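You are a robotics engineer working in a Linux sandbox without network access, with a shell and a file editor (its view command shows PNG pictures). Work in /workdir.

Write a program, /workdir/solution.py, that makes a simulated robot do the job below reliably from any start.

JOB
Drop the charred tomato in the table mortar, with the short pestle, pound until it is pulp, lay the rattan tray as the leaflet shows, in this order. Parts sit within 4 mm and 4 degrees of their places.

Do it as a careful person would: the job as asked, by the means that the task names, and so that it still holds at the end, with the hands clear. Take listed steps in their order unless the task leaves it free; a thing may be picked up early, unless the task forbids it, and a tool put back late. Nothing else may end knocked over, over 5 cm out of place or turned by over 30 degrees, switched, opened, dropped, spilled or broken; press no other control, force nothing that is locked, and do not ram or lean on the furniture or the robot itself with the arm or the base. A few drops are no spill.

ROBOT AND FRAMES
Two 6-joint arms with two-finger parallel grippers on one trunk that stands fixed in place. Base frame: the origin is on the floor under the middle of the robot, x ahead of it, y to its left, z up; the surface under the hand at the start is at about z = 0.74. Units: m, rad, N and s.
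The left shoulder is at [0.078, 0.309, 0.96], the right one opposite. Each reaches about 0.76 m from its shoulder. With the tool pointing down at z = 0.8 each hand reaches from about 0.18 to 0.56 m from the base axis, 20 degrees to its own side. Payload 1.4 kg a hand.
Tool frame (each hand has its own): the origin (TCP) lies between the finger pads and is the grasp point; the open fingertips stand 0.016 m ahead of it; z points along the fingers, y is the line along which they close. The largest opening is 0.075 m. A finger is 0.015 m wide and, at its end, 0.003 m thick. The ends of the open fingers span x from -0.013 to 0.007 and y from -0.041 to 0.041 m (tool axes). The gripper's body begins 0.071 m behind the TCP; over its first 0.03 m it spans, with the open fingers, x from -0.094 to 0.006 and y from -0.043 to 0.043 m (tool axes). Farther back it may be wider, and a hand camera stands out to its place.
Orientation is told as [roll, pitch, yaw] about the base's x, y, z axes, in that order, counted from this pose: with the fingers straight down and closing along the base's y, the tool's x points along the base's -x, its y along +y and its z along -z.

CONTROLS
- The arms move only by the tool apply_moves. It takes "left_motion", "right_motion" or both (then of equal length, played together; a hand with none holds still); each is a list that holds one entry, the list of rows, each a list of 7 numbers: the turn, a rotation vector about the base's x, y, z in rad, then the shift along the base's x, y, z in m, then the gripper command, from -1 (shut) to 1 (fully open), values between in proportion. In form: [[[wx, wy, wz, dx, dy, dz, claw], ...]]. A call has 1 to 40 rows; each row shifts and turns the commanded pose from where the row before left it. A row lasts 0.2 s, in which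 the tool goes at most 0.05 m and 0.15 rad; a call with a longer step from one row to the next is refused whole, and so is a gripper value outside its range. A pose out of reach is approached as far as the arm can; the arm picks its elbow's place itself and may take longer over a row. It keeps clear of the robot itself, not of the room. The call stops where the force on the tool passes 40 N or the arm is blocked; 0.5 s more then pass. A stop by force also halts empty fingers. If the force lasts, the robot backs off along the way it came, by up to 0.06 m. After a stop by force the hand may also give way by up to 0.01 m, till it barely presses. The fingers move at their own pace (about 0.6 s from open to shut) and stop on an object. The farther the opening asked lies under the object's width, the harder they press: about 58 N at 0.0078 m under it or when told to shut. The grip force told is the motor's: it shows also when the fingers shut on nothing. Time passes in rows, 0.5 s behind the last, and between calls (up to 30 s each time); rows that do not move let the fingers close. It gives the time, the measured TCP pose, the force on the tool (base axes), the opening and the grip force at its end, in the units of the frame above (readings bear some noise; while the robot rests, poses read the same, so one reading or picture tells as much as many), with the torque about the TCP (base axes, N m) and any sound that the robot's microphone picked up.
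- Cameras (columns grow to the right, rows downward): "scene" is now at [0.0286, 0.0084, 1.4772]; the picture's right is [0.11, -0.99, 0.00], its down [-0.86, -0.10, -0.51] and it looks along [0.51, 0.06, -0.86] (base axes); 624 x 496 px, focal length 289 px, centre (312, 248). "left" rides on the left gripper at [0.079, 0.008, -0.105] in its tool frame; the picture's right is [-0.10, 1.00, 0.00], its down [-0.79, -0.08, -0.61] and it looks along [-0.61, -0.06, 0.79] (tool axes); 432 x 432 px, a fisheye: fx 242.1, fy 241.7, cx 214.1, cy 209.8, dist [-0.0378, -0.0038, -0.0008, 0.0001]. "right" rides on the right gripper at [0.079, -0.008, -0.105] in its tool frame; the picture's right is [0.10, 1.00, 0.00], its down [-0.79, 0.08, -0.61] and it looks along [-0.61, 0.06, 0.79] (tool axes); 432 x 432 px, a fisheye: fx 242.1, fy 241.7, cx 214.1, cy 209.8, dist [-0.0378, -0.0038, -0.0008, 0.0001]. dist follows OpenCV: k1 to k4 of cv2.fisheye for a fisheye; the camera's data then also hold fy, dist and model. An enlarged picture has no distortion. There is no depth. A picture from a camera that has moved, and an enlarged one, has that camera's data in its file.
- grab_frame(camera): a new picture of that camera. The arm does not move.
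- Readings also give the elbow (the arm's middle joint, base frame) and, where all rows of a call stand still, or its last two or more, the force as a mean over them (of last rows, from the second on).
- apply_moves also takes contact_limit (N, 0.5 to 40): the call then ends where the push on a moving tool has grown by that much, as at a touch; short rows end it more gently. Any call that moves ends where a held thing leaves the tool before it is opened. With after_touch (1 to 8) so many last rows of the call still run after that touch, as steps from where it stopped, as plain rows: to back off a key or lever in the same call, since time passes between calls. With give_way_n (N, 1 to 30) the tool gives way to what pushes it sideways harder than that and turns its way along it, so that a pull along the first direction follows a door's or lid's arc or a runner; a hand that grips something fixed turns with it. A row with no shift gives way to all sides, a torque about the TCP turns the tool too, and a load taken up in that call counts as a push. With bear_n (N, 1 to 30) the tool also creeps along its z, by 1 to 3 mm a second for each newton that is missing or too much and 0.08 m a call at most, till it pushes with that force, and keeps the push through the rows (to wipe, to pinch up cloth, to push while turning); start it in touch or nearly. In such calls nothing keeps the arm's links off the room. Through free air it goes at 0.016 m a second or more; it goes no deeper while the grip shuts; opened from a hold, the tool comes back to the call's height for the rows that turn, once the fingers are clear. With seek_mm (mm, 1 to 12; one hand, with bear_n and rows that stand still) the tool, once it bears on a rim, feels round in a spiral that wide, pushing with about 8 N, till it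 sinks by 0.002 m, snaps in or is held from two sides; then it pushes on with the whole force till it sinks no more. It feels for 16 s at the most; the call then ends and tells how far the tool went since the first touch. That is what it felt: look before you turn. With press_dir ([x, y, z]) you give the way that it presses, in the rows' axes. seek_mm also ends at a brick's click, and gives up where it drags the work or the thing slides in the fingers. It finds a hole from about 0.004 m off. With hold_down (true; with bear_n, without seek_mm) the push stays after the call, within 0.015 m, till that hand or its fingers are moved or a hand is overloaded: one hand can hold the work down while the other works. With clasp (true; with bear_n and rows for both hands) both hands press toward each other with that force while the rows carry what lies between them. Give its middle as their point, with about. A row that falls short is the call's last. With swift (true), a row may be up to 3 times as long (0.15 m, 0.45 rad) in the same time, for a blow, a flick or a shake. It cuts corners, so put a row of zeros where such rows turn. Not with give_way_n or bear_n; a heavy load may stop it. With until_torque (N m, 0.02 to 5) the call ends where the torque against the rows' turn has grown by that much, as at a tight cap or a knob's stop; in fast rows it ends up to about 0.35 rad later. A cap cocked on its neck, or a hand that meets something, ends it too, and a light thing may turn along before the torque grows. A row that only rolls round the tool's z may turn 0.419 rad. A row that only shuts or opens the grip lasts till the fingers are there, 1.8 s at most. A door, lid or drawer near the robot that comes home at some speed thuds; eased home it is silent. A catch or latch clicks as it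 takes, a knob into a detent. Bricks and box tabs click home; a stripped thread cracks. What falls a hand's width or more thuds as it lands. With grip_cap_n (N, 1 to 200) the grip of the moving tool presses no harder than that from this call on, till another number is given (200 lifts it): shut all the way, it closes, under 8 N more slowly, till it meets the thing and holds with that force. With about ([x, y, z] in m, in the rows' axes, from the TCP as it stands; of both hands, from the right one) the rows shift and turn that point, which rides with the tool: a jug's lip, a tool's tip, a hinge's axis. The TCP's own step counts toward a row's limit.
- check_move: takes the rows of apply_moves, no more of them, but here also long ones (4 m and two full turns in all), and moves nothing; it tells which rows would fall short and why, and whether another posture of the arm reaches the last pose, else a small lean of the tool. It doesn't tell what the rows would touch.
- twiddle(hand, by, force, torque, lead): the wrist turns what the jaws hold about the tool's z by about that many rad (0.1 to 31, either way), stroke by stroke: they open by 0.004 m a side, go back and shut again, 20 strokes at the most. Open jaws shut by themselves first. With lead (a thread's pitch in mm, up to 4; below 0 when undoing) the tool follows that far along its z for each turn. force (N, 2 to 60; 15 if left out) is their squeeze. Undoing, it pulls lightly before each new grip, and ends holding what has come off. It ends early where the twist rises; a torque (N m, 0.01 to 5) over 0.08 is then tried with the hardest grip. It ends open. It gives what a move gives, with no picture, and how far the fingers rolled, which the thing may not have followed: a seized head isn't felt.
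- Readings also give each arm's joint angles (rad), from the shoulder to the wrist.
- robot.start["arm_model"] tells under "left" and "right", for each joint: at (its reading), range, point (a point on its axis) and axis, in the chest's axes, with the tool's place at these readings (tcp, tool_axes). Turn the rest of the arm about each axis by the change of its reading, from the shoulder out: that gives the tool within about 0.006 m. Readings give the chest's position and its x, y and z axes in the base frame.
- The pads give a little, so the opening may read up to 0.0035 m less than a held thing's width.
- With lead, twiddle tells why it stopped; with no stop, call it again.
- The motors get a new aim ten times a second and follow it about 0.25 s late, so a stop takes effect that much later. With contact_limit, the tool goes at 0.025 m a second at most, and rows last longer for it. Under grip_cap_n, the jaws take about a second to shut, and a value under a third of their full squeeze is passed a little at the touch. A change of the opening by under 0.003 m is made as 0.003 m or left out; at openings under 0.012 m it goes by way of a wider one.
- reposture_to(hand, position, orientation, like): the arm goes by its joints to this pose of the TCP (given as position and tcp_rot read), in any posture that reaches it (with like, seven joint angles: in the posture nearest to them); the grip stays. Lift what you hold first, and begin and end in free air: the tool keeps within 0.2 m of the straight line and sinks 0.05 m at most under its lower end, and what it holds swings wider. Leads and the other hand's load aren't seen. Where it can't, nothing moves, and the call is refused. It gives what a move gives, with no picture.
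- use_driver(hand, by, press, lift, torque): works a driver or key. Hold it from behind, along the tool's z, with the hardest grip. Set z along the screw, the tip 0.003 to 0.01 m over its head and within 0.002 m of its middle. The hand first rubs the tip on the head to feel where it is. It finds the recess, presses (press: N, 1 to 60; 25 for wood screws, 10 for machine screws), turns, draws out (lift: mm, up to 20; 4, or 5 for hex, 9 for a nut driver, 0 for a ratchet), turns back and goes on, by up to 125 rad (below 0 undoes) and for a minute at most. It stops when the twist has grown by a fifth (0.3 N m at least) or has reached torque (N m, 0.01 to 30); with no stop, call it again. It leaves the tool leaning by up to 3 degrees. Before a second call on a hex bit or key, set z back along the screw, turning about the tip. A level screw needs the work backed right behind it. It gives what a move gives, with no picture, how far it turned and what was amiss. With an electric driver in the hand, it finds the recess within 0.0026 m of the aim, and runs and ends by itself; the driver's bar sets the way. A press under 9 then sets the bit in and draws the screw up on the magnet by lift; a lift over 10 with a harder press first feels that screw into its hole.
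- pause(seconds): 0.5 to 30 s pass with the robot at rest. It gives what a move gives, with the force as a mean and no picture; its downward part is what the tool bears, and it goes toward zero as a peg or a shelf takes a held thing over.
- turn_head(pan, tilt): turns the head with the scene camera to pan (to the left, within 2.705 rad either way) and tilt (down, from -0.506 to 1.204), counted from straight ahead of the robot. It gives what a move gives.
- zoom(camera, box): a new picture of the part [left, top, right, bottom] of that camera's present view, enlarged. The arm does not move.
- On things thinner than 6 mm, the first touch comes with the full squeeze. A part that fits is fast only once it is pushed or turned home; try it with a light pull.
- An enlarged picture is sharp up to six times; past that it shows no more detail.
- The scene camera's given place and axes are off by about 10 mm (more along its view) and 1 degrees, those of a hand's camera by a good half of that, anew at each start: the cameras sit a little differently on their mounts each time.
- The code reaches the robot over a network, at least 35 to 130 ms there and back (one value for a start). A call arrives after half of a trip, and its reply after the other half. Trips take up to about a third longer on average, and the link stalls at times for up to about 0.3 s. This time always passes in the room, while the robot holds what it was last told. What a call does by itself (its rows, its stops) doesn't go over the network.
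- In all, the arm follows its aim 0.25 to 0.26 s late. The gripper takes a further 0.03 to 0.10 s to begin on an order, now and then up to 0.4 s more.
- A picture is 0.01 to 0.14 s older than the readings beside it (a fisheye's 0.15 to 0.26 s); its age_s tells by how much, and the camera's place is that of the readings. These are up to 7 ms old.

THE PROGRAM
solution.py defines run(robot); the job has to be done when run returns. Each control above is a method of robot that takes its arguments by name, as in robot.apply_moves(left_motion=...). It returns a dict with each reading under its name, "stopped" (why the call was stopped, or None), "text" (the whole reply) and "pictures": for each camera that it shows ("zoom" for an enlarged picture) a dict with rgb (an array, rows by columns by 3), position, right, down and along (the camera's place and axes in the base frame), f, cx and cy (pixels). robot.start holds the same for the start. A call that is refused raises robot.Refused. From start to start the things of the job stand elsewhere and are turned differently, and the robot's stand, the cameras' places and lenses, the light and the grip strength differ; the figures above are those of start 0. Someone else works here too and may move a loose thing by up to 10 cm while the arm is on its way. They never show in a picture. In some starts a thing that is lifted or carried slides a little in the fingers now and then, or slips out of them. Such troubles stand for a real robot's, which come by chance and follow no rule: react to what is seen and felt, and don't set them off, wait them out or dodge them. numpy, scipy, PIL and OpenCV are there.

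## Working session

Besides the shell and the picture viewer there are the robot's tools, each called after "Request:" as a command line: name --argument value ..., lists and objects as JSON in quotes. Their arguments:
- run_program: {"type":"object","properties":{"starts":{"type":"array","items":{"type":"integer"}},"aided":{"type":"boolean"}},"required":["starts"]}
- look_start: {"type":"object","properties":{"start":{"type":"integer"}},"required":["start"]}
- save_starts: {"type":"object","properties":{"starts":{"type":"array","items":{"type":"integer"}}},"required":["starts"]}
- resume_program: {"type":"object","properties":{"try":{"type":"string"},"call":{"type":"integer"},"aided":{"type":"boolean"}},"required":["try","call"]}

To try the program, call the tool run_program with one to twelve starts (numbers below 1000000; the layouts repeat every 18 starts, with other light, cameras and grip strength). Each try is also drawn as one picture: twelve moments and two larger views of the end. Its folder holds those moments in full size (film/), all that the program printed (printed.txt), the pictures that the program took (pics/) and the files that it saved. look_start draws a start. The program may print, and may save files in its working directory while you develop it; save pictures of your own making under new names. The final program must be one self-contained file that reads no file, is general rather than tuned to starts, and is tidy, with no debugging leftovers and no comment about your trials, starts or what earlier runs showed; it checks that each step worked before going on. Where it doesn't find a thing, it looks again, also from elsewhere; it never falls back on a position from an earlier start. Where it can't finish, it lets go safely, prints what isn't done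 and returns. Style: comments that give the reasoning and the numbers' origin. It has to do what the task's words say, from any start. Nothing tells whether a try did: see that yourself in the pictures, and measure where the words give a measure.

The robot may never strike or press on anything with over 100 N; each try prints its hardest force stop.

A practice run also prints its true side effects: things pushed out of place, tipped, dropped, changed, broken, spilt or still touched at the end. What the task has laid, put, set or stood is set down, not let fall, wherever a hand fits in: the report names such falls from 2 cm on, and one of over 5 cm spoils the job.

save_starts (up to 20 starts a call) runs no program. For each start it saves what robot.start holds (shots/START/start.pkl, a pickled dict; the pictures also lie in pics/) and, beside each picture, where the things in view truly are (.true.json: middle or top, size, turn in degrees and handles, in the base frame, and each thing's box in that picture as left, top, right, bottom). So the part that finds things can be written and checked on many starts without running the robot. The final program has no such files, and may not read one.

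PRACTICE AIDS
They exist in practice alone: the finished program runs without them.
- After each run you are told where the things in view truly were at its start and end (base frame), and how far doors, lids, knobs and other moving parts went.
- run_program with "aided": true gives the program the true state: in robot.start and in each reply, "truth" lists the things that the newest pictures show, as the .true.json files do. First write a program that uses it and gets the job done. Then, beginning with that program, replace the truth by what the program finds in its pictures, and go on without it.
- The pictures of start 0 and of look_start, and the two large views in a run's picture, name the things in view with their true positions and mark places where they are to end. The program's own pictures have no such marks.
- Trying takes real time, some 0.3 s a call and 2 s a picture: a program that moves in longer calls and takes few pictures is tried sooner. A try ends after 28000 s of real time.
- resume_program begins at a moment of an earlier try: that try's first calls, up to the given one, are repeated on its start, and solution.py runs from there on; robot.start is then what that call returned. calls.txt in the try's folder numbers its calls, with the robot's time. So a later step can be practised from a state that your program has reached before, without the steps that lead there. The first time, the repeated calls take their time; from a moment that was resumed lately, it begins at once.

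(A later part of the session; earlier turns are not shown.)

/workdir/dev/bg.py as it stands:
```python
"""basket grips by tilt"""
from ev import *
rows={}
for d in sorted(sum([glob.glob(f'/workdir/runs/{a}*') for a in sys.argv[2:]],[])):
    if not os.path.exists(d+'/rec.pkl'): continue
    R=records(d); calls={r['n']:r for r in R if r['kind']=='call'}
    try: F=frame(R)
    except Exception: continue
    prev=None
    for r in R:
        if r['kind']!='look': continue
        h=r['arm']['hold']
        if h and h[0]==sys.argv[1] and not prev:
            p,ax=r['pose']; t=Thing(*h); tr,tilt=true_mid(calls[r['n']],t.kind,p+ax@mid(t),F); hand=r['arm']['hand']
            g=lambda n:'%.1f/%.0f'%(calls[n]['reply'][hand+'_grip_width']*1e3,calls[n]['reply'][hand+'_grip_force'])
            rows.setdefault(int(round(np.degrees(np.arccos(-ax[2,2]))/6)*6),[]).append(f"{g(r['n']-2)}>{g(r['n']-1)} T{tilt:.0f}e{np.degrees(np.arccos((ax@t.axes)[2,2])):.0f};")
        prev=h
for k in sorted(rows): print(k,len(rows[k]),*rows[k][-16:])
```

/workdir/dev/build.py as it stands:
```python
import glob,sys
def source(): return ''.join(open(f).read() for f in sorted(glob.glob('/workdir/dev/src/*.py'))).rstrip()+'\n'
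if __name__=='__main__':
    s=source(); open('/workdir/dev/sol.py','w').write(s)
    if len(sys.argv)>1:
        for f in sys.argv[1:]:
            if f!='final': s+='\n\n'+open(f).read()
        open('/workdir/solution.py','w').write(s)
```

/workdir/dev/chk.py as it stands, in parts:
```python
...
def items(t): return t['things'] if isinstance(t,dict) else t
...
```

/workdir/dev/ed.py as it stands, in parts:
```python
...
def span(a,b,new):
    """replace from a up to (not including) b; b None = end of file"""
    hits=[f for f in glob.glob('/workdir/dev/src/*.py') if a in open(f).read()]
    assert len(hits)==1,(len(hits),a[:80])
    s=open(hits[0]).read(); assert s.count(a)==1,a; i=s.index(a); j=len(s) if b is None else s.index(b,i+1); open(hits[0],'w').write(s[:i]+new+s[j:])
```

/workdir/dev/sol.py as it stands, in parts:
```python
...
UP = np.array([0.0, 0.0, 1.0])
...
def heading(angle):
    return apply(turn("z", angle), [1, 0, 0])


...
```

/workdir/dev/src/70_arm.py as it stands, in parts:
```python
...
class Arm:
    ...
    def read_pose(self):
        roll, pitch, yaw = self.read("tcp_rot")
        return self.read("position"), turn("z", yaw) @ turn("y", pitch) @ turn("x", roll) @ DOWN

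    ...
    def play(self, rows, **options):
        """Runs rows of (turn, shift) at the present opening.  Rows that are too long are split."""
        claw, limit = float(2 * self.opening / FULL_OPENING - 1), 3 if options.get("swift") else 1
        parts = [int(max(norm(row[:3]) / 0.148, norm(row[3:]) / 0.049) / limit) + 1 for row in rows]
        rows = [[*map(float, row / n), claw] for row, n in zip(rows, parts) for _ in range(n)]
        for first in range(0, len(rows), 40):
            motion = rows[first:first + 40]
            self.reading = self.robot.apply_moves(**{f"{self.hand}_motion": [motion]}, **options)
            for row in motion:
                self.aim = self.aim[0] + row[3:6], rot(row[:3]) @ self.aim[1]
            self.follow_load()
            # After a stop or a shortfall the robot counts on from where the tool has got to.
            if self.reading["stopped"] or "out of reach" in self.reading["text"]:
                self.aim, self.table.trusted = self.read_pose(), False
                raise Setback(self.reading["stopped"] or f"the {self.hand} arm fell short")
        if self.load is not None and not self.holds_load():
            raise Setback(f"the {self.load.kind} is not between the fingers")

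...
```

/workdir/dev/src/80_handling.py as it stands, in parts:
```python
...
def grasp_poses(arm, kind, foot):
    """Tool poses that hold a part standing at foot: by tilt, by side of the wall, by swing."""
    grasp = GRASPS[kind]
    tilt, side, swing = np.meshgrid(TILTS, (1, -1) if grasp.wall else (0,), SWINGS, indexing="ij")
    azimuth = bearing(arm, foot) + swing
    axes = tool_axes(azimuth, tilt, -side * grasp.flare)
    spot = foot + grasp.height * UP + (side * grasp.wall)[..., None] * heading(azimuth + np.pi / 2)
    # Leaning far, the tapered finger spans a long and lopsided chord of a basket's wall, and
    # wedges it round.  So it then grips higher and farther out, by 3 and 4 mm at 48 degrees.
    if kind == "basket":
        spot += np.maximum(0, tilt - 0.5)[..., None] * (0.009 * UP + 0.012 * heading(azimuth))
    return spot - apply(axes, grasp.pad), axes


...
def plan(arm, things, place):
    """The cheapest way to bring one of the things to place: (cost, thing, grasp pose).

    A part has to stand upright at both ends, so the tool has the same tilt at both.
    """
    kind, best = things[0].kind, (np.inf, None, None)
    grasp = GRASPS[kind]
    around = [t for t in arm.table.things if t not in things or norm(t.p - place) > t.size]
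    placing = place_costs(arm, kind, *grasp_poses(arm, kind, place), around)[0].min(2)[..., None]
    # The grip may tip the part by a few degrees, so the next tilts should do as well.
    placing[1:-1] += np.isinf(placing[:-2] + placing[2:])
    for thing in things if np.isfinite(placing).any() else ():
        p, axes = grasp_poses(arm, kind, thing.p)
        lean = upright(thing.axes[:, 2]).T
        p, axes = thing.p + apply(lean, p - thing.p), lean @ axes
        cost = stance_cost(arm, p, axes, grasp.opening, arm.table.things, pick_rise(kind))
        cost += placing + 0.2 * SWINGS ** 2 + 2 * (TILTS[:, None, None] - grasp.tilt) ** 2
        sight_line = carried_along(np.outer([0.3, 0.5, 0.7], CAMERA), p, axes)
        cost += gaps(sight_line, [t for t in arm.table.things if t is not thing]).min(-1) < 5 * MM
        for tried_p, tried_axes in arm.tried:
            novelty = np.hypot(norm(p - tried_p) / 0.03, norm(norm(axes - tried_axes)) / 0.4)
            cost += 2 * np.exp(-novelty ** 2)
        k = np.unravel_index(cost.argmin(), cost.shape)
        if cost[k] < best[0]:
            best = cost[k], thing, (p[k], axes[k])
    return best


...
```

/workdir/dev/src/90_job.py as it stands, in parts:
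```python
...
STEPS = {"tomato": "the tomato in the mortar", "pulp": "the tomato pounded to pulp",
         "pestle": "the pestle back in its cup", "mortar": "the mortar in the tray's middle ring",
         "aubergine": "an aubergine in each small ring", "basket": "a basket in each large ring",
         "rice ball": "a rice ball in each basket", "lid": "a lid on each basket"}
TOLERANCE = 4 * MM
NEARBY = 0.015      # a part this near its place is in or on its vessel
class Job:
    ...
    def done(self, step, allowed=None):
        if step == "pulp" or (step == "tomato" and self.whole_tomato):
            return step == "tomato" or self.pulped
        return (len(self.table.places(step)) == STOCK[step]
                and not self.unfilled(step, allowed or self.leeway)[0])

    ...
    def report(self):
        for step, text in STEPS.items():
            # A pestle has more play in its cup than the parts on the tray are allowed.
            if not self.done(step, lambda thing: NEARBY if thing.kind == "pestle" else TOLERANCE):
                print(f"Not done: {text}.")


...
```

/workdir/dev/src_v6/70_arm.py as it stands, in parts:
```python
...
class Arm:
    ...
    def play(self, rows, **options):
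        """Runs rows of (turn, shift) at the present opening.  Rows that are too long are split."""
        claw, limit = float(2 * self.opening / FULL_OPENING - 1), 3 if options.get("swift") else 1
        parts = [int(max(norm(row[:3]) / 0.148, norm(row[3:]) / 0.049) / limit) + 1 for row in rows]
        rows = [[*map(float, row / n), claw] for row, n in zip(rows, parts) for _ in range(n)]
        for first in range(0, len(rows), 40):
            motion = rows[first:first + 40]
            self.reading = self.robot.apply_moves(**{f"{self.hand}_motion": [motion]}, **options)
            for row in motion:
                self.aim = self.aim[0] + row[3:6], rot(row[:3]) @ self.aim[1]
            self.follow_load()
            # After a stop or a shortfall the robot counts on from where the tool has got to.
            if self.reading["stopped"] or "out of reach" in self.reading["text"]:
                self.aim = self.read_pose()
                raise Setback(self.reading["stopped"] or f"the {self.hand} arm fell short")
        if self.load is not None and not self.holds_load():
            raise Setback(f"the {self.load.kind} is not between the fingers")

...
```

```bash
cd /workdir/dev; cat > /tmp/e.py <<'EOF'
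import sys; sys.path.insert(0,"/workdir/dev"); from ed import *
sub('''    # The grip may tip the part by a few degrees, so the next tilts should do as well.
    placing[1:-1] += np.isinf(placing[:-2] + placing[2:])
''','''    if grasp.wall:  # such a grip tips the part by a few degrees, so the next tilts should do too
        placing[1:-1] += np.isinf(placing[:-2] + placing[2:])
''')
EOF
python /tmp/e.py; python build.py wrap.py; python tidy.py; grep -n "DONE\|review .*aubergine" /workdir/runs/016_start44/log.txt | cut -c1-150; cat ev.py
```

```text
Counter()
4: 28 50 review NEW aubergine [ 586.7 -282.8  745. ] 0 NEW aubergine [ 594.1 -358.2  745. ] 0
27: 59 93 DONE tomato [1.4 0.9 0. ]
71:110 159 review pestle [-1.6  0.5 -0. ] aubergine [ 1.1 -0.7  0. ]
91:134 195 DONE mortar [-1.3 -1.9 -0. ]
134:194 289 DONE aubergine [ 0.4 -1.   0. ]
157:217 324 DONE aubergine [ 0.1 -0.4  0. ]
181:253 376 review aubergine [-1.2  0.7 -0. ]
182:253 376 DONE aubergine [-0.9  1.5 -0. ]
201:276 414 DONE basket [ 0.6 -1.4 -0. ]
220:296 447 DONE basket [0.2 0.4 0. ]
239:317 486 DONE basket [-0.8 -1.1  0. ]
267:355 538 DONE rice ball [-0.  0. -0.]
298:395 598 DONE rice ball [0.6 1.1 0. ]
326:431 646 DONE rice ball [0.9 2.8 0. ]
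347:460 688 DONE lid [-0.3 -1.3 -0. ]
368:487 726 DONE lid [-0.5 -1.  -0. ]
389:511 765 DONE lid [-0.8 -1.1 -0. ]
"""evaluation helpers: truth in my frame"""
from chk import *
MID={'tomato':16,'mortar':40.5,'pestle':70,'basket':34,'rice ball':22,'lid':26,'aubergine':16.5}
def frame(R):
    """rigid map truth->mine, from the first reviews"""
    A,B=[],[]; calls={r['n']:r for r in R if r['kind']=='call'}
    for rv in [r for r in R if r['kind']=='review']:
        for n in range(rv['first']-1,rv['n']+1):
            for x in items(calls[n]['reply'].get('truth') or []) if n in calls else []:
                k=KIND.get(x['name'])
                if k in ('basket','aubergine','lid','rice ball','mortar','tray'):
                    c=[t[1] for t in rv['table']['things'] if t[0]==k and norm(t[1][:2]-x["centre"][:2])<0.045]
                    if c: A.append(x['centre'][:2]); B.append(c[0][:2])
    A,B=np.array(A),np.array(B); M=cv2.estimateAffinePartial2D(A*1e3,B*1e3,ransacReprojThreshold=2)[0]
    return lambda c: np.r_[M[:,:2]@np.array(c[:2])+M[:,2]/1e3,c[2]]
def true_mid(call,kind,near,F):
    L=[(F(x['centre']),x['tilt']) for x in items(call['reply'].get('truth') or []) if KIND.get(x['name'])==kind]
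    L=[x for x in L if norm(x[0]-near)<0.05]
    return min(L,key=lambda x:norm(x[0]-near)) if L else (np.full(3,np.nan),np.nan)
def mid(t): return t.p+t.axes[:,2]*MID[t.kind]*MM
```

Request:
run_program --starts '[101,102,45,47,48,50,54,56]' --aided true

```text
start 101: the program ran to its end; ended at 951 s after 619 calls; force stops 0; side effects: none; picture: runs/021_start101/film.png
truly, at the start (base frame, m): charred tomato middle [0.544, -0.427, 0.761], turned -68.0 degrees; table mortar middle [0.402, -0.386, 0.786], turned -88.0 degrees; short pestle middle [0.531, -0.344, 0.815], turned -88.0 degrees; rattan tray middle [0.527, -0.1, 0.783], turned -90.0 degrees; rice basket middle [0.403, 0.216, 0.779], turned -98.0 degrees; sticky rice ball middle [0.376, -0.522, 0.767], turned -88.0 degrees; basket lid middle [0.42, 0.335, 0.771], turned -98.0 degrees; round aubergine middle [0.629, -0.515, 0.762], turned -88.0 degrees; rice basket middle [0.514, 0.201, 0.779], turned -98.0 degrees; sticky rice ball middle [0.461, -0.519, 0.767], turned -88.0 degrees; basket lid middle [0.531, 0.32, 0.771], turned -98.0 degrees; round aubergine middle [0.627, -0.44, 0.762], turned -88.0 degrees; rice basket middle [0.625, 0.186, 0.779], turned -98.0 degrees; sticky rice ball middle [0.546, -0.517, 0.767], turned -88.0 degrees; basket lid middle [0.642, 0.304, 0.771], turned -98.0 degrees; round aubergine middle [0.625, -0.365, 0.762], turned -88.0 degrees
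truly, at the end (base frame, m): table mortar middle [0.527, -0.099, 0.849], turned -45.0 degrees; short pestle middle [0.53, -0.343, 0.815], turned -88.0 degrees; rattan tray middle [0.527, -0.1, 0.783], turned -90.0 degrees; rice basket middle [0.637, -0.101, 0.842], turned -134.0 degrees; basket lid middle [0.468, -0.197, 0.876], turned -155.0 degrees; round aubergine middle [0.409, -0.1, 0.825], turned -37.0 degrees; rice basket middle [0.469, -0.198, 0.842], turned -158.0 degrees; basket lid middle [0.636, -0.102, 0.876], turned -157.0 degrees; round aubergine middle [0.586, 0.002, 0.825], turned -87.0 degrees; rice basket middle [0.47, -0.003, 0.842], turned -135.0 degrees; basket lid middle [0.469, -0.004, 0.876], turned -136.0 degrees; round aubergine middle [0.585, -0.201, 0.825], turned -89.0 degrees; serving tray middle [0.499, -0.433, 0.762], turned -88.0 degrees; basket tray middle [0.523, 0.26, 0.747], turned -98.0 degrees
Trying again: the left arm fell short.
Trying again: the rice ball has slid in the fingers.
Trying again: the rice ball has slid in the fingers.

start 102: the program ran to its end; ended at 1025 s after 665 calls; force stops 0; side effects: none; picture: runs/021_start102/film.png
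truly, at the start (base frame, m): charred tomato middle [0.549, -0.272, 0.761], turned -68.0 degrees; table mortar middle [0.407, -0.233, 0.786], turned -88.0 degrees; short pestle middle [0.536, -0.19, 0.815], turned -88.0 degrees; rattan tray middle [0.534, 0.047, 0.783], turned -90.0 degrees; rice basket middle [0.381, 0.305, 0.779], turned -89.0 degrees; sticky rice ball middle [0.382, -0.368, 0.767], turned -88.0 degrees; basket lid middle [0.38, 0.425, 0.771], turned -89.0 degrees; round aubergine middle [0.634, -0.36, 0.762], turned -88.0 degrees; rice basket middle [0.493, 0.306, 0.779], turned -89.0 degrees; sticky rice ball middle [0.467, -0.366, 0.767], turned -88.0 degrees; basket lid middle [0.492, 0.426, 0.771], turned -89.0 degrees; round aubergine middle [0.632, -0.285, 0.762], turned -88.0 degrees; rice basket middle [0.605, 0.308, 0.779], turned -89.0 degrees; sticky rice ball middle [0.552, -0.363, 0.767], turned -88.0 degrees; basket lid middle [0.604, 0.428, 0.771], turned -89.0 degrees; round aubergine middle [0.629, -0.21, 0.762], turned -88.0 degrees
truly, at the end (base frame, m): table mortar middle [0.535, 0.05, 0.849], turned -92.0 degrees; short pestle middle [0.536, -0.188, 0.815], turned -88.0 degrees; rattan tray middle [0.534, 0.047, 0.783], turned -90.0 degrees; rice basket middle [0.647, 0.046, 0.842], turned -79.0 degrees; basket lid middle [0.648, 0.045, 0.876], turned -158.0 degrees; round aubergine middle [0.592, 0.149, 0.825], turned -13.0 degrees; rice basket middle [0.477, -0.051, 0.842], turned -132.0 degrees; basket lid middle [0.476, -0.051, 0.876], turned -146.0 degrees; round aubergine middle [0.594, -0.054, 0.825], turned -64.0 degrees; rice basket middle [0.477, 0.145, 0.842], turned -105.0 degrees; basket lid middle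 [0.476, 0.144, 0.876], turned -124.0 degrees; round aubergine middle [0.415, 0.048, 0.825], turned -58.0 degrees; basket tray middle [0.493, 0.366, 0.747], turned -89.0 degrees; serving tray middle [0.504, -0.279, 0.762], turned -88.0 degrees
Trying again: the rice ball has slid in the fingers.
Trying again: the rice ball has slid in the fingers.

start 45: the program ran to its end; ended at 747 s after 488 calls; force stops 0; side effects: none; picture: runs/021_start45/film.png
truly, at the start (base frame, m): charred tomato middle [0.5, -0.286, 0.761], turned -66.0 degrees; table mortar middle [0.356, -0.252, 0.786], turned -86.0 degrees; short pestle middle [0.483, -0.205, 0.815], turned -86.0 degrees; rattan tray middle [0.491, 0.043, 0.783], turned -89.0 degrees; rice basket middle [0.376, 0.342, 0.779], turned -79.0 degrees; sticky rice ball middle [0.337, -0.389, 0.767], turned -86.0 degrees; basket lid middle [0.353, 0.46, 0.771], turned -79.0 degrees; round aubergine middle [0.589, -0.37, 0.762], turned -86.0 degrees; rice basket middle [0.486, 0.364, 0.779], turned -79.0 degrees; sticky rice ball middle [0.422, -0.383, 0.767], turned -86.0 degrees; basket lid middle [0.463, 0.482, 0.771], turned -79.0 degrees; round aubergine middle [0.583, -0.295, 0.762], turned -86.0 degrees; rice basket middle [0.596, 0.386, 0.779], turned -79.0 degrees; sticky rice ball middle [0.506, -0.376, 0.767], turned -86.0 degrees; basket lid middle [0.573, 0.504, 0.771], turned -79.0 degrees; round aubergine middle [0.578, -0.221, 0.762], turned -86.0 degrees
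truly, at the end (base frame, m): table mortar middle [0.491, 0.043, 0.849], turned -28.0 degrees; short pestle middle [0.482, -0.204, 0.815], turned -86.0 degrees; rattan tray middle [0.491, 0.043, 0.783], turned -89.0 degrees; rice basket middle [0.604, 0.046, 0.842], turned -111.0 degrees; basket lid middle [0.437, -0.059, 0.876], turned -152.0 degrees; round aubergine middle [0.546, 0.147, 0.825], turned 21.0 degrees; rice basket middle [0.437, -0.057, 0.842], turned -131.0 degrees; basket lid middle [0.603, 0.046, 0.876], turned -129.0 degrees; round aubergine middle [0.552, -0.057, 0.825], turned -60.0 degrees; rice basket middle [0.433, 0.138, 0.842], turned -105.0 degrees; basket lid middle [0.434, 0.136, 0.876], turned -125.0 degrees; round aubergine middle [0.372, 0.039, 0.825], turned -65.0 degrees; basket tray middle [0.475, 0.423, 0.747], turned -79.0 degrees; serving tray middle [0.455, -0.295, 0.762], turned -86.0 degrees

start 47: the program ran to its end; ended at 857 s after 557 calls; force stops 0; side effects: none; picture: runs/021_start47/film.png
truly, at the start (base frame, m): charred tomato middle [0.544, -0.427, 0.761], turned -68.0 degrees; table mortar middle [0.402, -0.386, 0.786], turned -88.0 degrees; short pestle middle [0.531, -0.344, 0.815], turned -88.0 degrees; rattan tray middle [0.527, -0.1, 0.783], turned -90.0 degrees; rice basket middle [0.403, 0.216, 0.779], turned -98.0 degrees; sticky rice ball middle [0.376, -0.522, 0.767], turned -88.0 degrees; basket lid middle [0.42, 0.335, 0.771], turned -98.0 degrees; round aubergine middle [0.629, -0.515, 0.762], turned -88.0 degrees; rice basket middle [0.514, 0.201, 0.779], turned -98.0 degrees; sticky rice ball middle [0.461, -0.519, 0.767], turned -88.0 degrees; basket lid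 middle [0.531, 0.32, 0.771], turned -98.0 degrees; round aubergine middle [0.627, -0.44, 0.762], turned -88.0 degrees; rice basket middle [0.625, 0.186, 0.779], turned -98.0 degrees; sticky rice ball middle [0.546, -0.517, 0.767], turned -88.0 degrees; basket lid middle [0.642, 0.304, 0.771], turned -98.0 degrees; round aubergine middle [0.625, -0.365, 0.762], turned -88.0 degrees
truly, at the end (base frame, m): table mortar middle [0.527, -0.099, 0.849], turned -49.0 degrees; short pestle middle [0.532, -0.343, 0.815], turned -88.0 degrees; rattan tray middle [0.527, -0.1, 0.783], turned -90.0 degrees; rice basket middle [0.641, -0.101, 0.842], turned -132.0 degrees; basket lid middle [0.639, -0.102, 0.876], turned -155.0 degrees; round aubergine middle [0.409, -0.098, 0.825], turned -33.0 degrees; rice basket middle [0.471, -0.003, 0.842], turned -115.0 degrees; basket lid middle [0.471, -0.005, 0.876], turned -136.0 degrees; round aubergine middle [0.587, 0.003, 0.825], turned -87.0 degrees; rice basket middle [0.468, -0.197, 0.842], turned -149.0 degrees; basket lid middle [0.467, -0.196, 0.876], turned -149.0 degrees; round aubergine middle [0.586, -0.202, 0.825], turned -84.0 degrees; serving tray middle [0.499, -0.433, 0.762], turned -88.0 degrees; basket tray middle [0.523, 0.26, 0.747], turned -98.0 degrees

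start 48: the program ran to its end; ended at 852 s after 544 calls; force stops 0; side effects: none; picture: runs/021_start48/film.png
truly, at the start (base frame, m): charred tomato middle [0.549, -0.272, 0.761], turned -68.0 degrees; table mortar middle [0.407, -0.233, 0.786], turned -88.0 degrees; short pestle middle [0.536, -0.19, 0.815], turned -88.0 degrees; rattan tray middle [0.534, 0.047, 0.783], turned -90.0 degrees; rice basket middle [0.381, 0.305, 0.779], turned -89.0 degrees; sticky rice ball middle [0.382, -0.368, 0.767], turned -88.0 degrees; basket lid middle [0.38, 0.425, 0.771], turned -89.0 degrees; round aubergine middle [0.634, -0.36, 0.762], turned -88.0 degrees; rice basket middle [0.493, 0.306, 0.779], turned -89.0 degrees; sticky rice ball middle [0.467, -0.366, 0.767], turned -88.0 degrees; basket lid middle [0.492, 0.426, 0.771], turned -89.0 degrees; round aubergine middle [0.632, -0.285, 0.762], turned -88.0 degrees; rice basket middle [0.605, 0.308, 0.779], turned -89.0 degrees; sticky rice ball middle [0.552, -0.363, 0.767], turned -88.0 degrees; basket lid middle [0.604, 0.428, 0.771], turned -89.0 degrees; round aubergine middle [0.629, -0.21, 0.762], turned -88.0 degrees
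truly, at the end (base frame, m): table mortar middle [0.534, 0.048, 0.849], turned -102.0 degrees; short pestle middle [0.537, -0.189, 0.815], turned -88.0 degrees; rattan tray middle [0.534, 0.047, 0.783], turned -90.0 degrees; rice basket middle [0.646, 0.046, 0.842], turned -113.0 degrees; basket lid middle [0.647, 0.046, 0.876], turned -158.0 degrees; round aubergine middle [0.593, 0.149, 0.825], turned -3.0 degrees; rice basket middle [0.477, -0.051, 0.842], turned -134.0 degrees; basket lid middle [0.476, -0.051, 0.876], turned -146.0 degrees; round aubergine middle [0.593, -0.055, 0.825], turned -66.0 degrees; rice basket middle [0.477, 0.144, 0.842], turned -107.0 degrees; basket lid middle [0.476, 0.143, 0.876], turned -123.0 degrees; round aubergine middle [0.416, 0.049, 0.825], turned -59.0 degrees; basket tray middle [0.493, 0.366, 0.747], turned -89.0 degrees; serving tray middle [0.504, -0.279, 0.762], turned -88.0 degrees
Trying again: the rice ball has slid in the fingers.

start 50: the program ran to its end; ended at 871 s after 576 calls; force stops 0; side effects: none; picture: runs/021_start50/film.png
truly, at the start (base frame, m): charred tomato middle [0.55, -0.25, 0.761], turned -66.0 degrees; table mortar middle [0.407, -0.216, 0.786], turned -86.0 degrees; short pestle middle [0.533, -0.168, 0.815], turned -86.0 degrees; rattan tray middle [0.53, 0.086, 0.783], turned -95.0 degrees; rice basket middle [0.401, 0.38, 0.779], turned -95.0 degrees; sticky rice ball middle [0.387, -0.353, 0.767], turned -86.0 degrees; basket lid middle [0.411, 0.5, 0.771], turned -95.0 degrees; round aubergine middle [0.64, -0.333, 0.762], turned -86.0 degrees; rice basket middle [0.513, 0.371, 0.779], turned -95.0 degrees; sticky rice ball middle [0.472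, -0.346, 0.767], turned -86.0 degrees; basket lid middle [0.522, 0.491, 0.771], turned -95.0 degrees; round aubergine middle [0.634, -0.258, 0.762], turned -86.0 degrees; rice basket middle [0.624, 0.362, 0.779], turned -95.0 degrees; sticky rice ball middle [0.557, -0.34, 0.767], turned -86.0 degrees; basket lid middle [0.634, 0.481, 0.771], turned -95.0 degrees; round aubergine middle [0.628, -0.183, 0.762], turned -86.0 degrees
truly, at the end (base frame, m): table mortar middle [0.531, 0.082, 0.849], turned -84.0 degrees; short pestle middle [0.533, -0.167, 0.815], turned -86.0 degrees; rattan tray middle [0.53, 0.085, 0.783], turned -95.0 degrees; rice basket middle [0.644, 0.074, 0.842], turned -132.0 degrees; basket lid middle [0.484, 0.186, 0.876], turned -138.0 degrees; round aubergine middle [0.581, -0.021, 0.825], turned -48.0 degrees; rice basket middle [0.483, 0.187, 0.842], turned -115.0 degrees; basket lid middle [0.642, 0.075, 0.876], turned -156.0 degrees; round aubergine middle [0.598, 0.183, 0.825], turned -14.0 degrees; rice basket middle [0.464, -0.008, 0.842], turned -134.0 degrees; basket lid middle [0.464, -0.007, 0.876], turned -148.0 degrees; round aubergine middle [0.413, 0.097, 0.825], turned -56.0 degrees; basket tray middle [0.517, 0.431, 0.747], turned -95.0 degrees; serving tray middle [0.505, -0.258, 0.762], turned -86.0 degrees

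start 54: the program ran to its end; ended at 871 s after 535 calls; force stops 0; side effects: none; picture: runs/021_start54/film.png
truly, at the start (base frame, m): charred tomato middle [0.548, -0.279, 0.761], turned -68.0 degrees; table mortar middle [0.406, -0.24, 0.786], turned -88.0 degrees; short pestle middle [0.535, -0.197, 0.815], turned -88.0 degrees; rattan tray middle [0.537, 0.037, 0.783], turned -91.0 degrees; rice basket middle [0.402, 0.325, 0.779], turned -91.0 degrees; sticky rice ball middle [0.381, -0.376, 0.767], turned -88.0 degrees; basket lid middle [0.404, 0.445, 0.771], turned -91.0 degrees; round aubergine middle [0.634, -0.367, 0.762], turned -88.0 degrees; rice basket middle [0.514, 0.324, 0.779], turned -91.0 degrees; sticky rice ball middle [0.466, -0.373, 0.767], turned -88.0 degrees; basket lid middle [0.516, 0.444, 0.771], turned -91.0 degrees; round aubergine middle [0.631, -0.292, 0.762], turned -88.0 degrees; rice basket middle [0.626, 0.322, 0.779], turned -91.0 degrees; sticky rice ball middle [0.551, -0.37, 0.767], turned -88.0 degrees; basket lid middle [0.628, 0.442, 0.771], turned -91.0 degrees; round aubergine middle [0.629, -0.217, 0.762], turned -88.0 degrees
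truly, at the end (base frame, m): table mortar middle [0.538, 0.039, 0.849], turned -31.0 degrees; short pestle middle [0.536, -0.196, 0.815], turned -88.0 degrees; rattan tray middle [0.538, 0.037, 0.783], turned -91.0 degrees; rice basket middle [0.651, 0.036, 0.842], turned -116.0 degrees; basket lid middle [0.65, 0.036, 0.876], turned -161.0 degrees; round aubergine middle [0.595, -0.067, 0.825], turned -51.0 degrees; rice basket middle [0.481, 0.135, 0.842], turned -110.0 degrees; basket lid middle [0.482, 0.134, 0.876], turned -129.0 degrees; round aubergine middle [0.598, 0.139, 0.825], turned -20.0 degrees; rice basket middle [0.478, -0.062, 0.842], turned -138.0 degrees; basket lid middle [0.477, -0.062, 0.876], turned -144.0 degrees; round aubergine middle [0.419, 0.039, 0.825], turned -60.0 degrees; basket tray middle [0.515, 0.384, 0.747], turned -91.0 degrees; serving tray middle [0.503, -0.286, 0.762], turned -88.0 degrees

start 56: the program ran to its end; ended at 788 s after 503 calls; force stops 0; side effects: none; picture: runs/021_start56/film.png
truly, at the start (base frame, m): charred tomato middle [0.499, -0.281, 0.761], turned -72.0 degrees; table mortar middle [0.36, -0.231, 0.786], turned -92.0 degrees; short pestle middle [0.492, -0.198, 0.815], turned -92.0 degrees; rattan tray middle [0.516, 0.044, 0.783], turned -87.0 degrees; rice basket middle [0.35, 0.351, 0.779], turned -85.0 degrees; sticky rice ball middle [0.325, -0.365, 0.767], turned -92.0 degrees; basket lid middle [0.338, 0.47, 0.771], turned -85.0 degrees; rice basket middle [0.461, 0.362, 0.779], turned -85.0 degrees; sticky rice ball middle [0.41, -0.368, 0.767], turned -92.0 degrees; basket lid middle [0.45, 0.481, 0.771], turned -85.0 degrees; round aubergine middle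 [0.581, -0.299, 0.762], turned -92.0 degrees; rice basket middle [0.573, 0.372, 0.779], turned -85.0 degrees; sticky rice ball middle [0.495, -0.371, 0.767], turned -92.0 degrees; basket lid middle [0.561, 0.492, 0.771], turned -85.0 degrees; round aubergine middle [0.584, -0.224, 0.762], turned -92.0 degrees; basket tray middle [0.456, 0.421, 0.747], turned -85.0 degrees
truly, at the end (base frame, m): table mortar middle [0.513, 0.046, 0.849], turned -89.0 degrees; short pestle middle [0.491, -0.197, 0.815], turned -92.0 degrees; rattan tray middle [0.515, 0.045, 0.783], turned -87.0 degrees; rice basket middle [0.454, 0.138, 0.842], turned -123.0 degrees; basket lid middle [0.454, 0.138, 0.876], turned -141.0 degrees; round aubergine middle [0.395, 0.038, 0.825], turned -42.0 degrees; rice basket middle [0.463, -0.057, 0.842], turned -137.0 degrees; basket lid middle [0.628, 0.051, 0.876], turned -147.0 degrees; round aubergine middle [0.569, 0.149, 0.825], turned 9.0 degrees; rice basket middle [0.629, 0.051, 0.842], turned -100.0 degrees; basket lid middle [0.462, -0.057, 0.876], turned -149.0 degrees; round aubergine middle [0.58, -0.053, 0.825], turned -76.0 degrees; basket tray middle [0.456, 0.421, 0.747], turned -85.0 degrees; serving tray middle [0.454, -0.284, 0.762], turned -92.0 degrees
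Not done: a lid on each basket.
```

```bash
cd /workdir/dev; cp -r src src_v7; python chk.py 021; OMP_NUM_THREADS=1 python bg.py basket 021 | cut -c1-300; OMP_NUM_THREADS=1 python sl2.py 021; grep -B8 -A6 "fell short" /workdir/runs/021_start101/log.txt | cut -c1-220; grep "DONE lid\|review" /workdir/runs/021_start56/log.txt | tail -7 | cut -c1-200; grep -h drift /workdir/runs/021*/log.txt | awk '{printf "%s ", $4}'
```

```text
021_start101 mor(0,1) aub(0,-0)(0,-0)(-1,1) bas(-3,-1)(-0,-1)(-1,-0) ric(0,1)(-1,1)(0,1) lid(-1,-1)(-1,-1)(-1,1)
021_start102 mor(1,3) aub(-1,-0)(-1,1)(1,1) bas(0,-1)(-0,0)(-0,-0) ric(1,1)(0,0)(1,1) lid(1,-1)(-1,-1)(-1,0)
021_start45 mor(0,0) aub(-2,1)(-1,-2)(0,1) bas(0,1)(0,-2)(1,-1) ric(0,0)(1,0)(1,0) lid(-1,0)(1,-2)(0,-2)
021_start47 mor(0,1) aub(1,1)(0,2)(0,0) bas(1,-1)(0,-1)(-2,1) ric(-1,-1)(1,0)(0,0) lid(-2,-1)(0,-2)(-1,1)
021_start48 mor(0,1) aub(0,-0)(0,2)(0,0) bas(-1,-1)(-0,-1)(-0,-0) ric(1,1)(0,1)(-1,1) lid(1,0)(-1,-1)(-1,0)
021_start50 mor(1,-3) aub(0,1)(1,2)(1,1) bas(1,-1)(1,-0)(-1,-0) ric(0,1)(0,0)(2,0) lid(-2,1)(1,-1)(0,1)
021_start54 mor(0,2) aub(-1,1)(-1,-0)(-0,-1) bas(0,1)(-2,-1)(-2,-2) ric(0,1)(-1,0)(-1,0) lid(-1,0)(1,-1)(-1,0)
021_start56 mor(-2,1) aub(0,-1)(-2,-1)(1,1) bas(1,0)(1,-2)(-1,-1) ric(2,-1)(-1,1)(0,0) lid(-1,0)(0,0)(-1,0)
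24 15 4.8/24>4.8/23 T3e3; 4.5/25>4.5/25 T3e3; 4.0/25>4.0/24 T5e5; 4.6/25>4.6/24 T3e3; 4.0/25>4.0/25 T5e4; 4.1/24>4.1/23 T4e4; 4.8/23>4.8/24 T3e3; 4.4/25>4.4/25 T5e5; 4.4/25>4.4/26 T5e4; 4.2/28>4.2/28 T4e3; 3.8/28>3.8/28 T4e4; 4.4/24>4.4/24 T4e4; 3.9/23>3.9/24 T5e5; 4.3/24>4.3/23 T5e5; 4.2/23>4.2/23 
36 1 5.3/24>5.3/24 T3e2;
42 4 5.9/24>5.9/23 T1e1; 5.5/24>5.5/24 T2e2; 5.3/28>5.3/28 T1e1; 6.1/24>6.2/23 T2e2;
48 9 6.4/38>6.4/38 T2e1; 5.6/24>5.6/24 T1e1; 5.9/24>5.8/24 T0e2; 6.2/30>6.0/29 T3e2; 6.1/47>6.1/25 T3e3; 5.9/34>5.9/34 T3e1; 6.8/42>6.8/42 T2e2; 7.3/42>6.3/37 T3e3; 7.4/38>7.4/38 T3e2;
54 2 7.8/42>4.8/23 T7e3; 7.2/44>7.0/43 T5e4;
021_start101 265bas[9 1 2]w6>4 f38 err1;
021_start102 383bas[1 1 -5]w4>4 f24 err0;
021_start47 488lid[2 -1 4]w17>17 f28 err3;
021_start50 560lid[0 3 3]w18>18 f27 err2;
021_start56 125mor[4 3 -1]w11>11 f56 err3;
{'tomato': 8, 'pestle': 8, 'mortar': 8, 'aubergine': 31, 'basket': 31, 'rice ball': 33, 'lid': 26}
263 406   gripped w 6.4 f 38.2
263 406   look [-0.3 -0.5  0.1] [ 0.  0. -0.] held [-4.4 -0.5  0.6] [ 1.7 -0.8  3.3] lean 1.5
263 406  PUT [ 468.2 -183.7  808.5]
265 414   gripped w 3.9 f 25.0
265 414   look [-0.1  0.4 -0.7] [ 0.  -0.1 -0. ] held [-14.4   3.2  13.1] [  0.5 -15.1   4. ] lean 15.1
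267 420   gripped w 3.9 f 24.4
267 420   look [-1.5 -0.4 -0.3] [ 0.1 -0.   0. ] held [ 0. -0.  0.] [0. 0. 0.] lean 0.7
268 422   !! None []
268 422 SETBACK the left arm fell short
273 433 review
273 433  PUT [507.6 215.4 745. ]
275 438   gripped w 3.9 f 24.4
275 438   look [ 0.4  0.7 -0. ] [ 0.  -0.1  0.2] held [-0. -0.  0.] [0. 0. 0.] lean 0.7
277 440   gripped w 3.9 f 24.2
277 440   look [-0.2 -0.1  0.4] [0.  0.2 0.1] held [ 0. -0.  0.] [0. 0. 0.] lean 0.0
434 676 review rice ball [-1.   0.7 -0. ]
457 714 review lid [-3.6  2.1 -0. ]
457 714 DONE lid [-4.   1.6 -0. ]
480 754 review
480 754 DONE lid [-1.1 -0.2 -0. ]
503 787 review lid [-1.2 -0.6 -0. ]
503 787 DONE lid [-1.3 -0.7 -0. ]
2.49 2.11 0.32 0.14 0.10 0.31 4.35 0.19 2.10 0.16 0.19 0.10 0.10 0.31 0.13 0.24 0.16 3.34 0.12 0.16 0.20 0.11 0.15 0.37 0.33 0.13 0.27 0.15 0.19 
```

```bash
cd /workdir/dev; cat > /tmp/e.py <<'EOF'
import sys; sys.path.insert(0,"/workdir/dev"); from ed import *
sub("by 3 and 4 mm at 48 degrees","by 6 and 3 mm at 48 degrees")
sub("(0.009 * UP + 0.012 * heading(azimuth))","(0.018 * UP + 0.009 * heading(azimuth))")
sub('''                self.aim, self.table.trusted = self.read_pose(), False
''','''                self.aim = self.read_pose()
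                self.table.trusted &= not self.reading["stopped"]
''')
span('''        for step, text in STEPS.items():
            # A pestle''','''                print(f"Not done''','''        # A pestle has more play in its cup than the parts on the tray are allowed, and a lid that
        # sits level is centred by its basket better than the scene camera can tell.
        for step, text in STEPS.items():
            if not self.done(step, lambda t: NEARBY if t.kind in ("pestle", "lid") else TOLERANCE):
''')
EOF
python /tmp/e.py; python build.py wrap.py; python tidy.py; OMP_NUM_THREADS=1 python smoke.py 2 | tail -3
```

```text
Counter()
smoke end 254 calls 509 s; real 45
```

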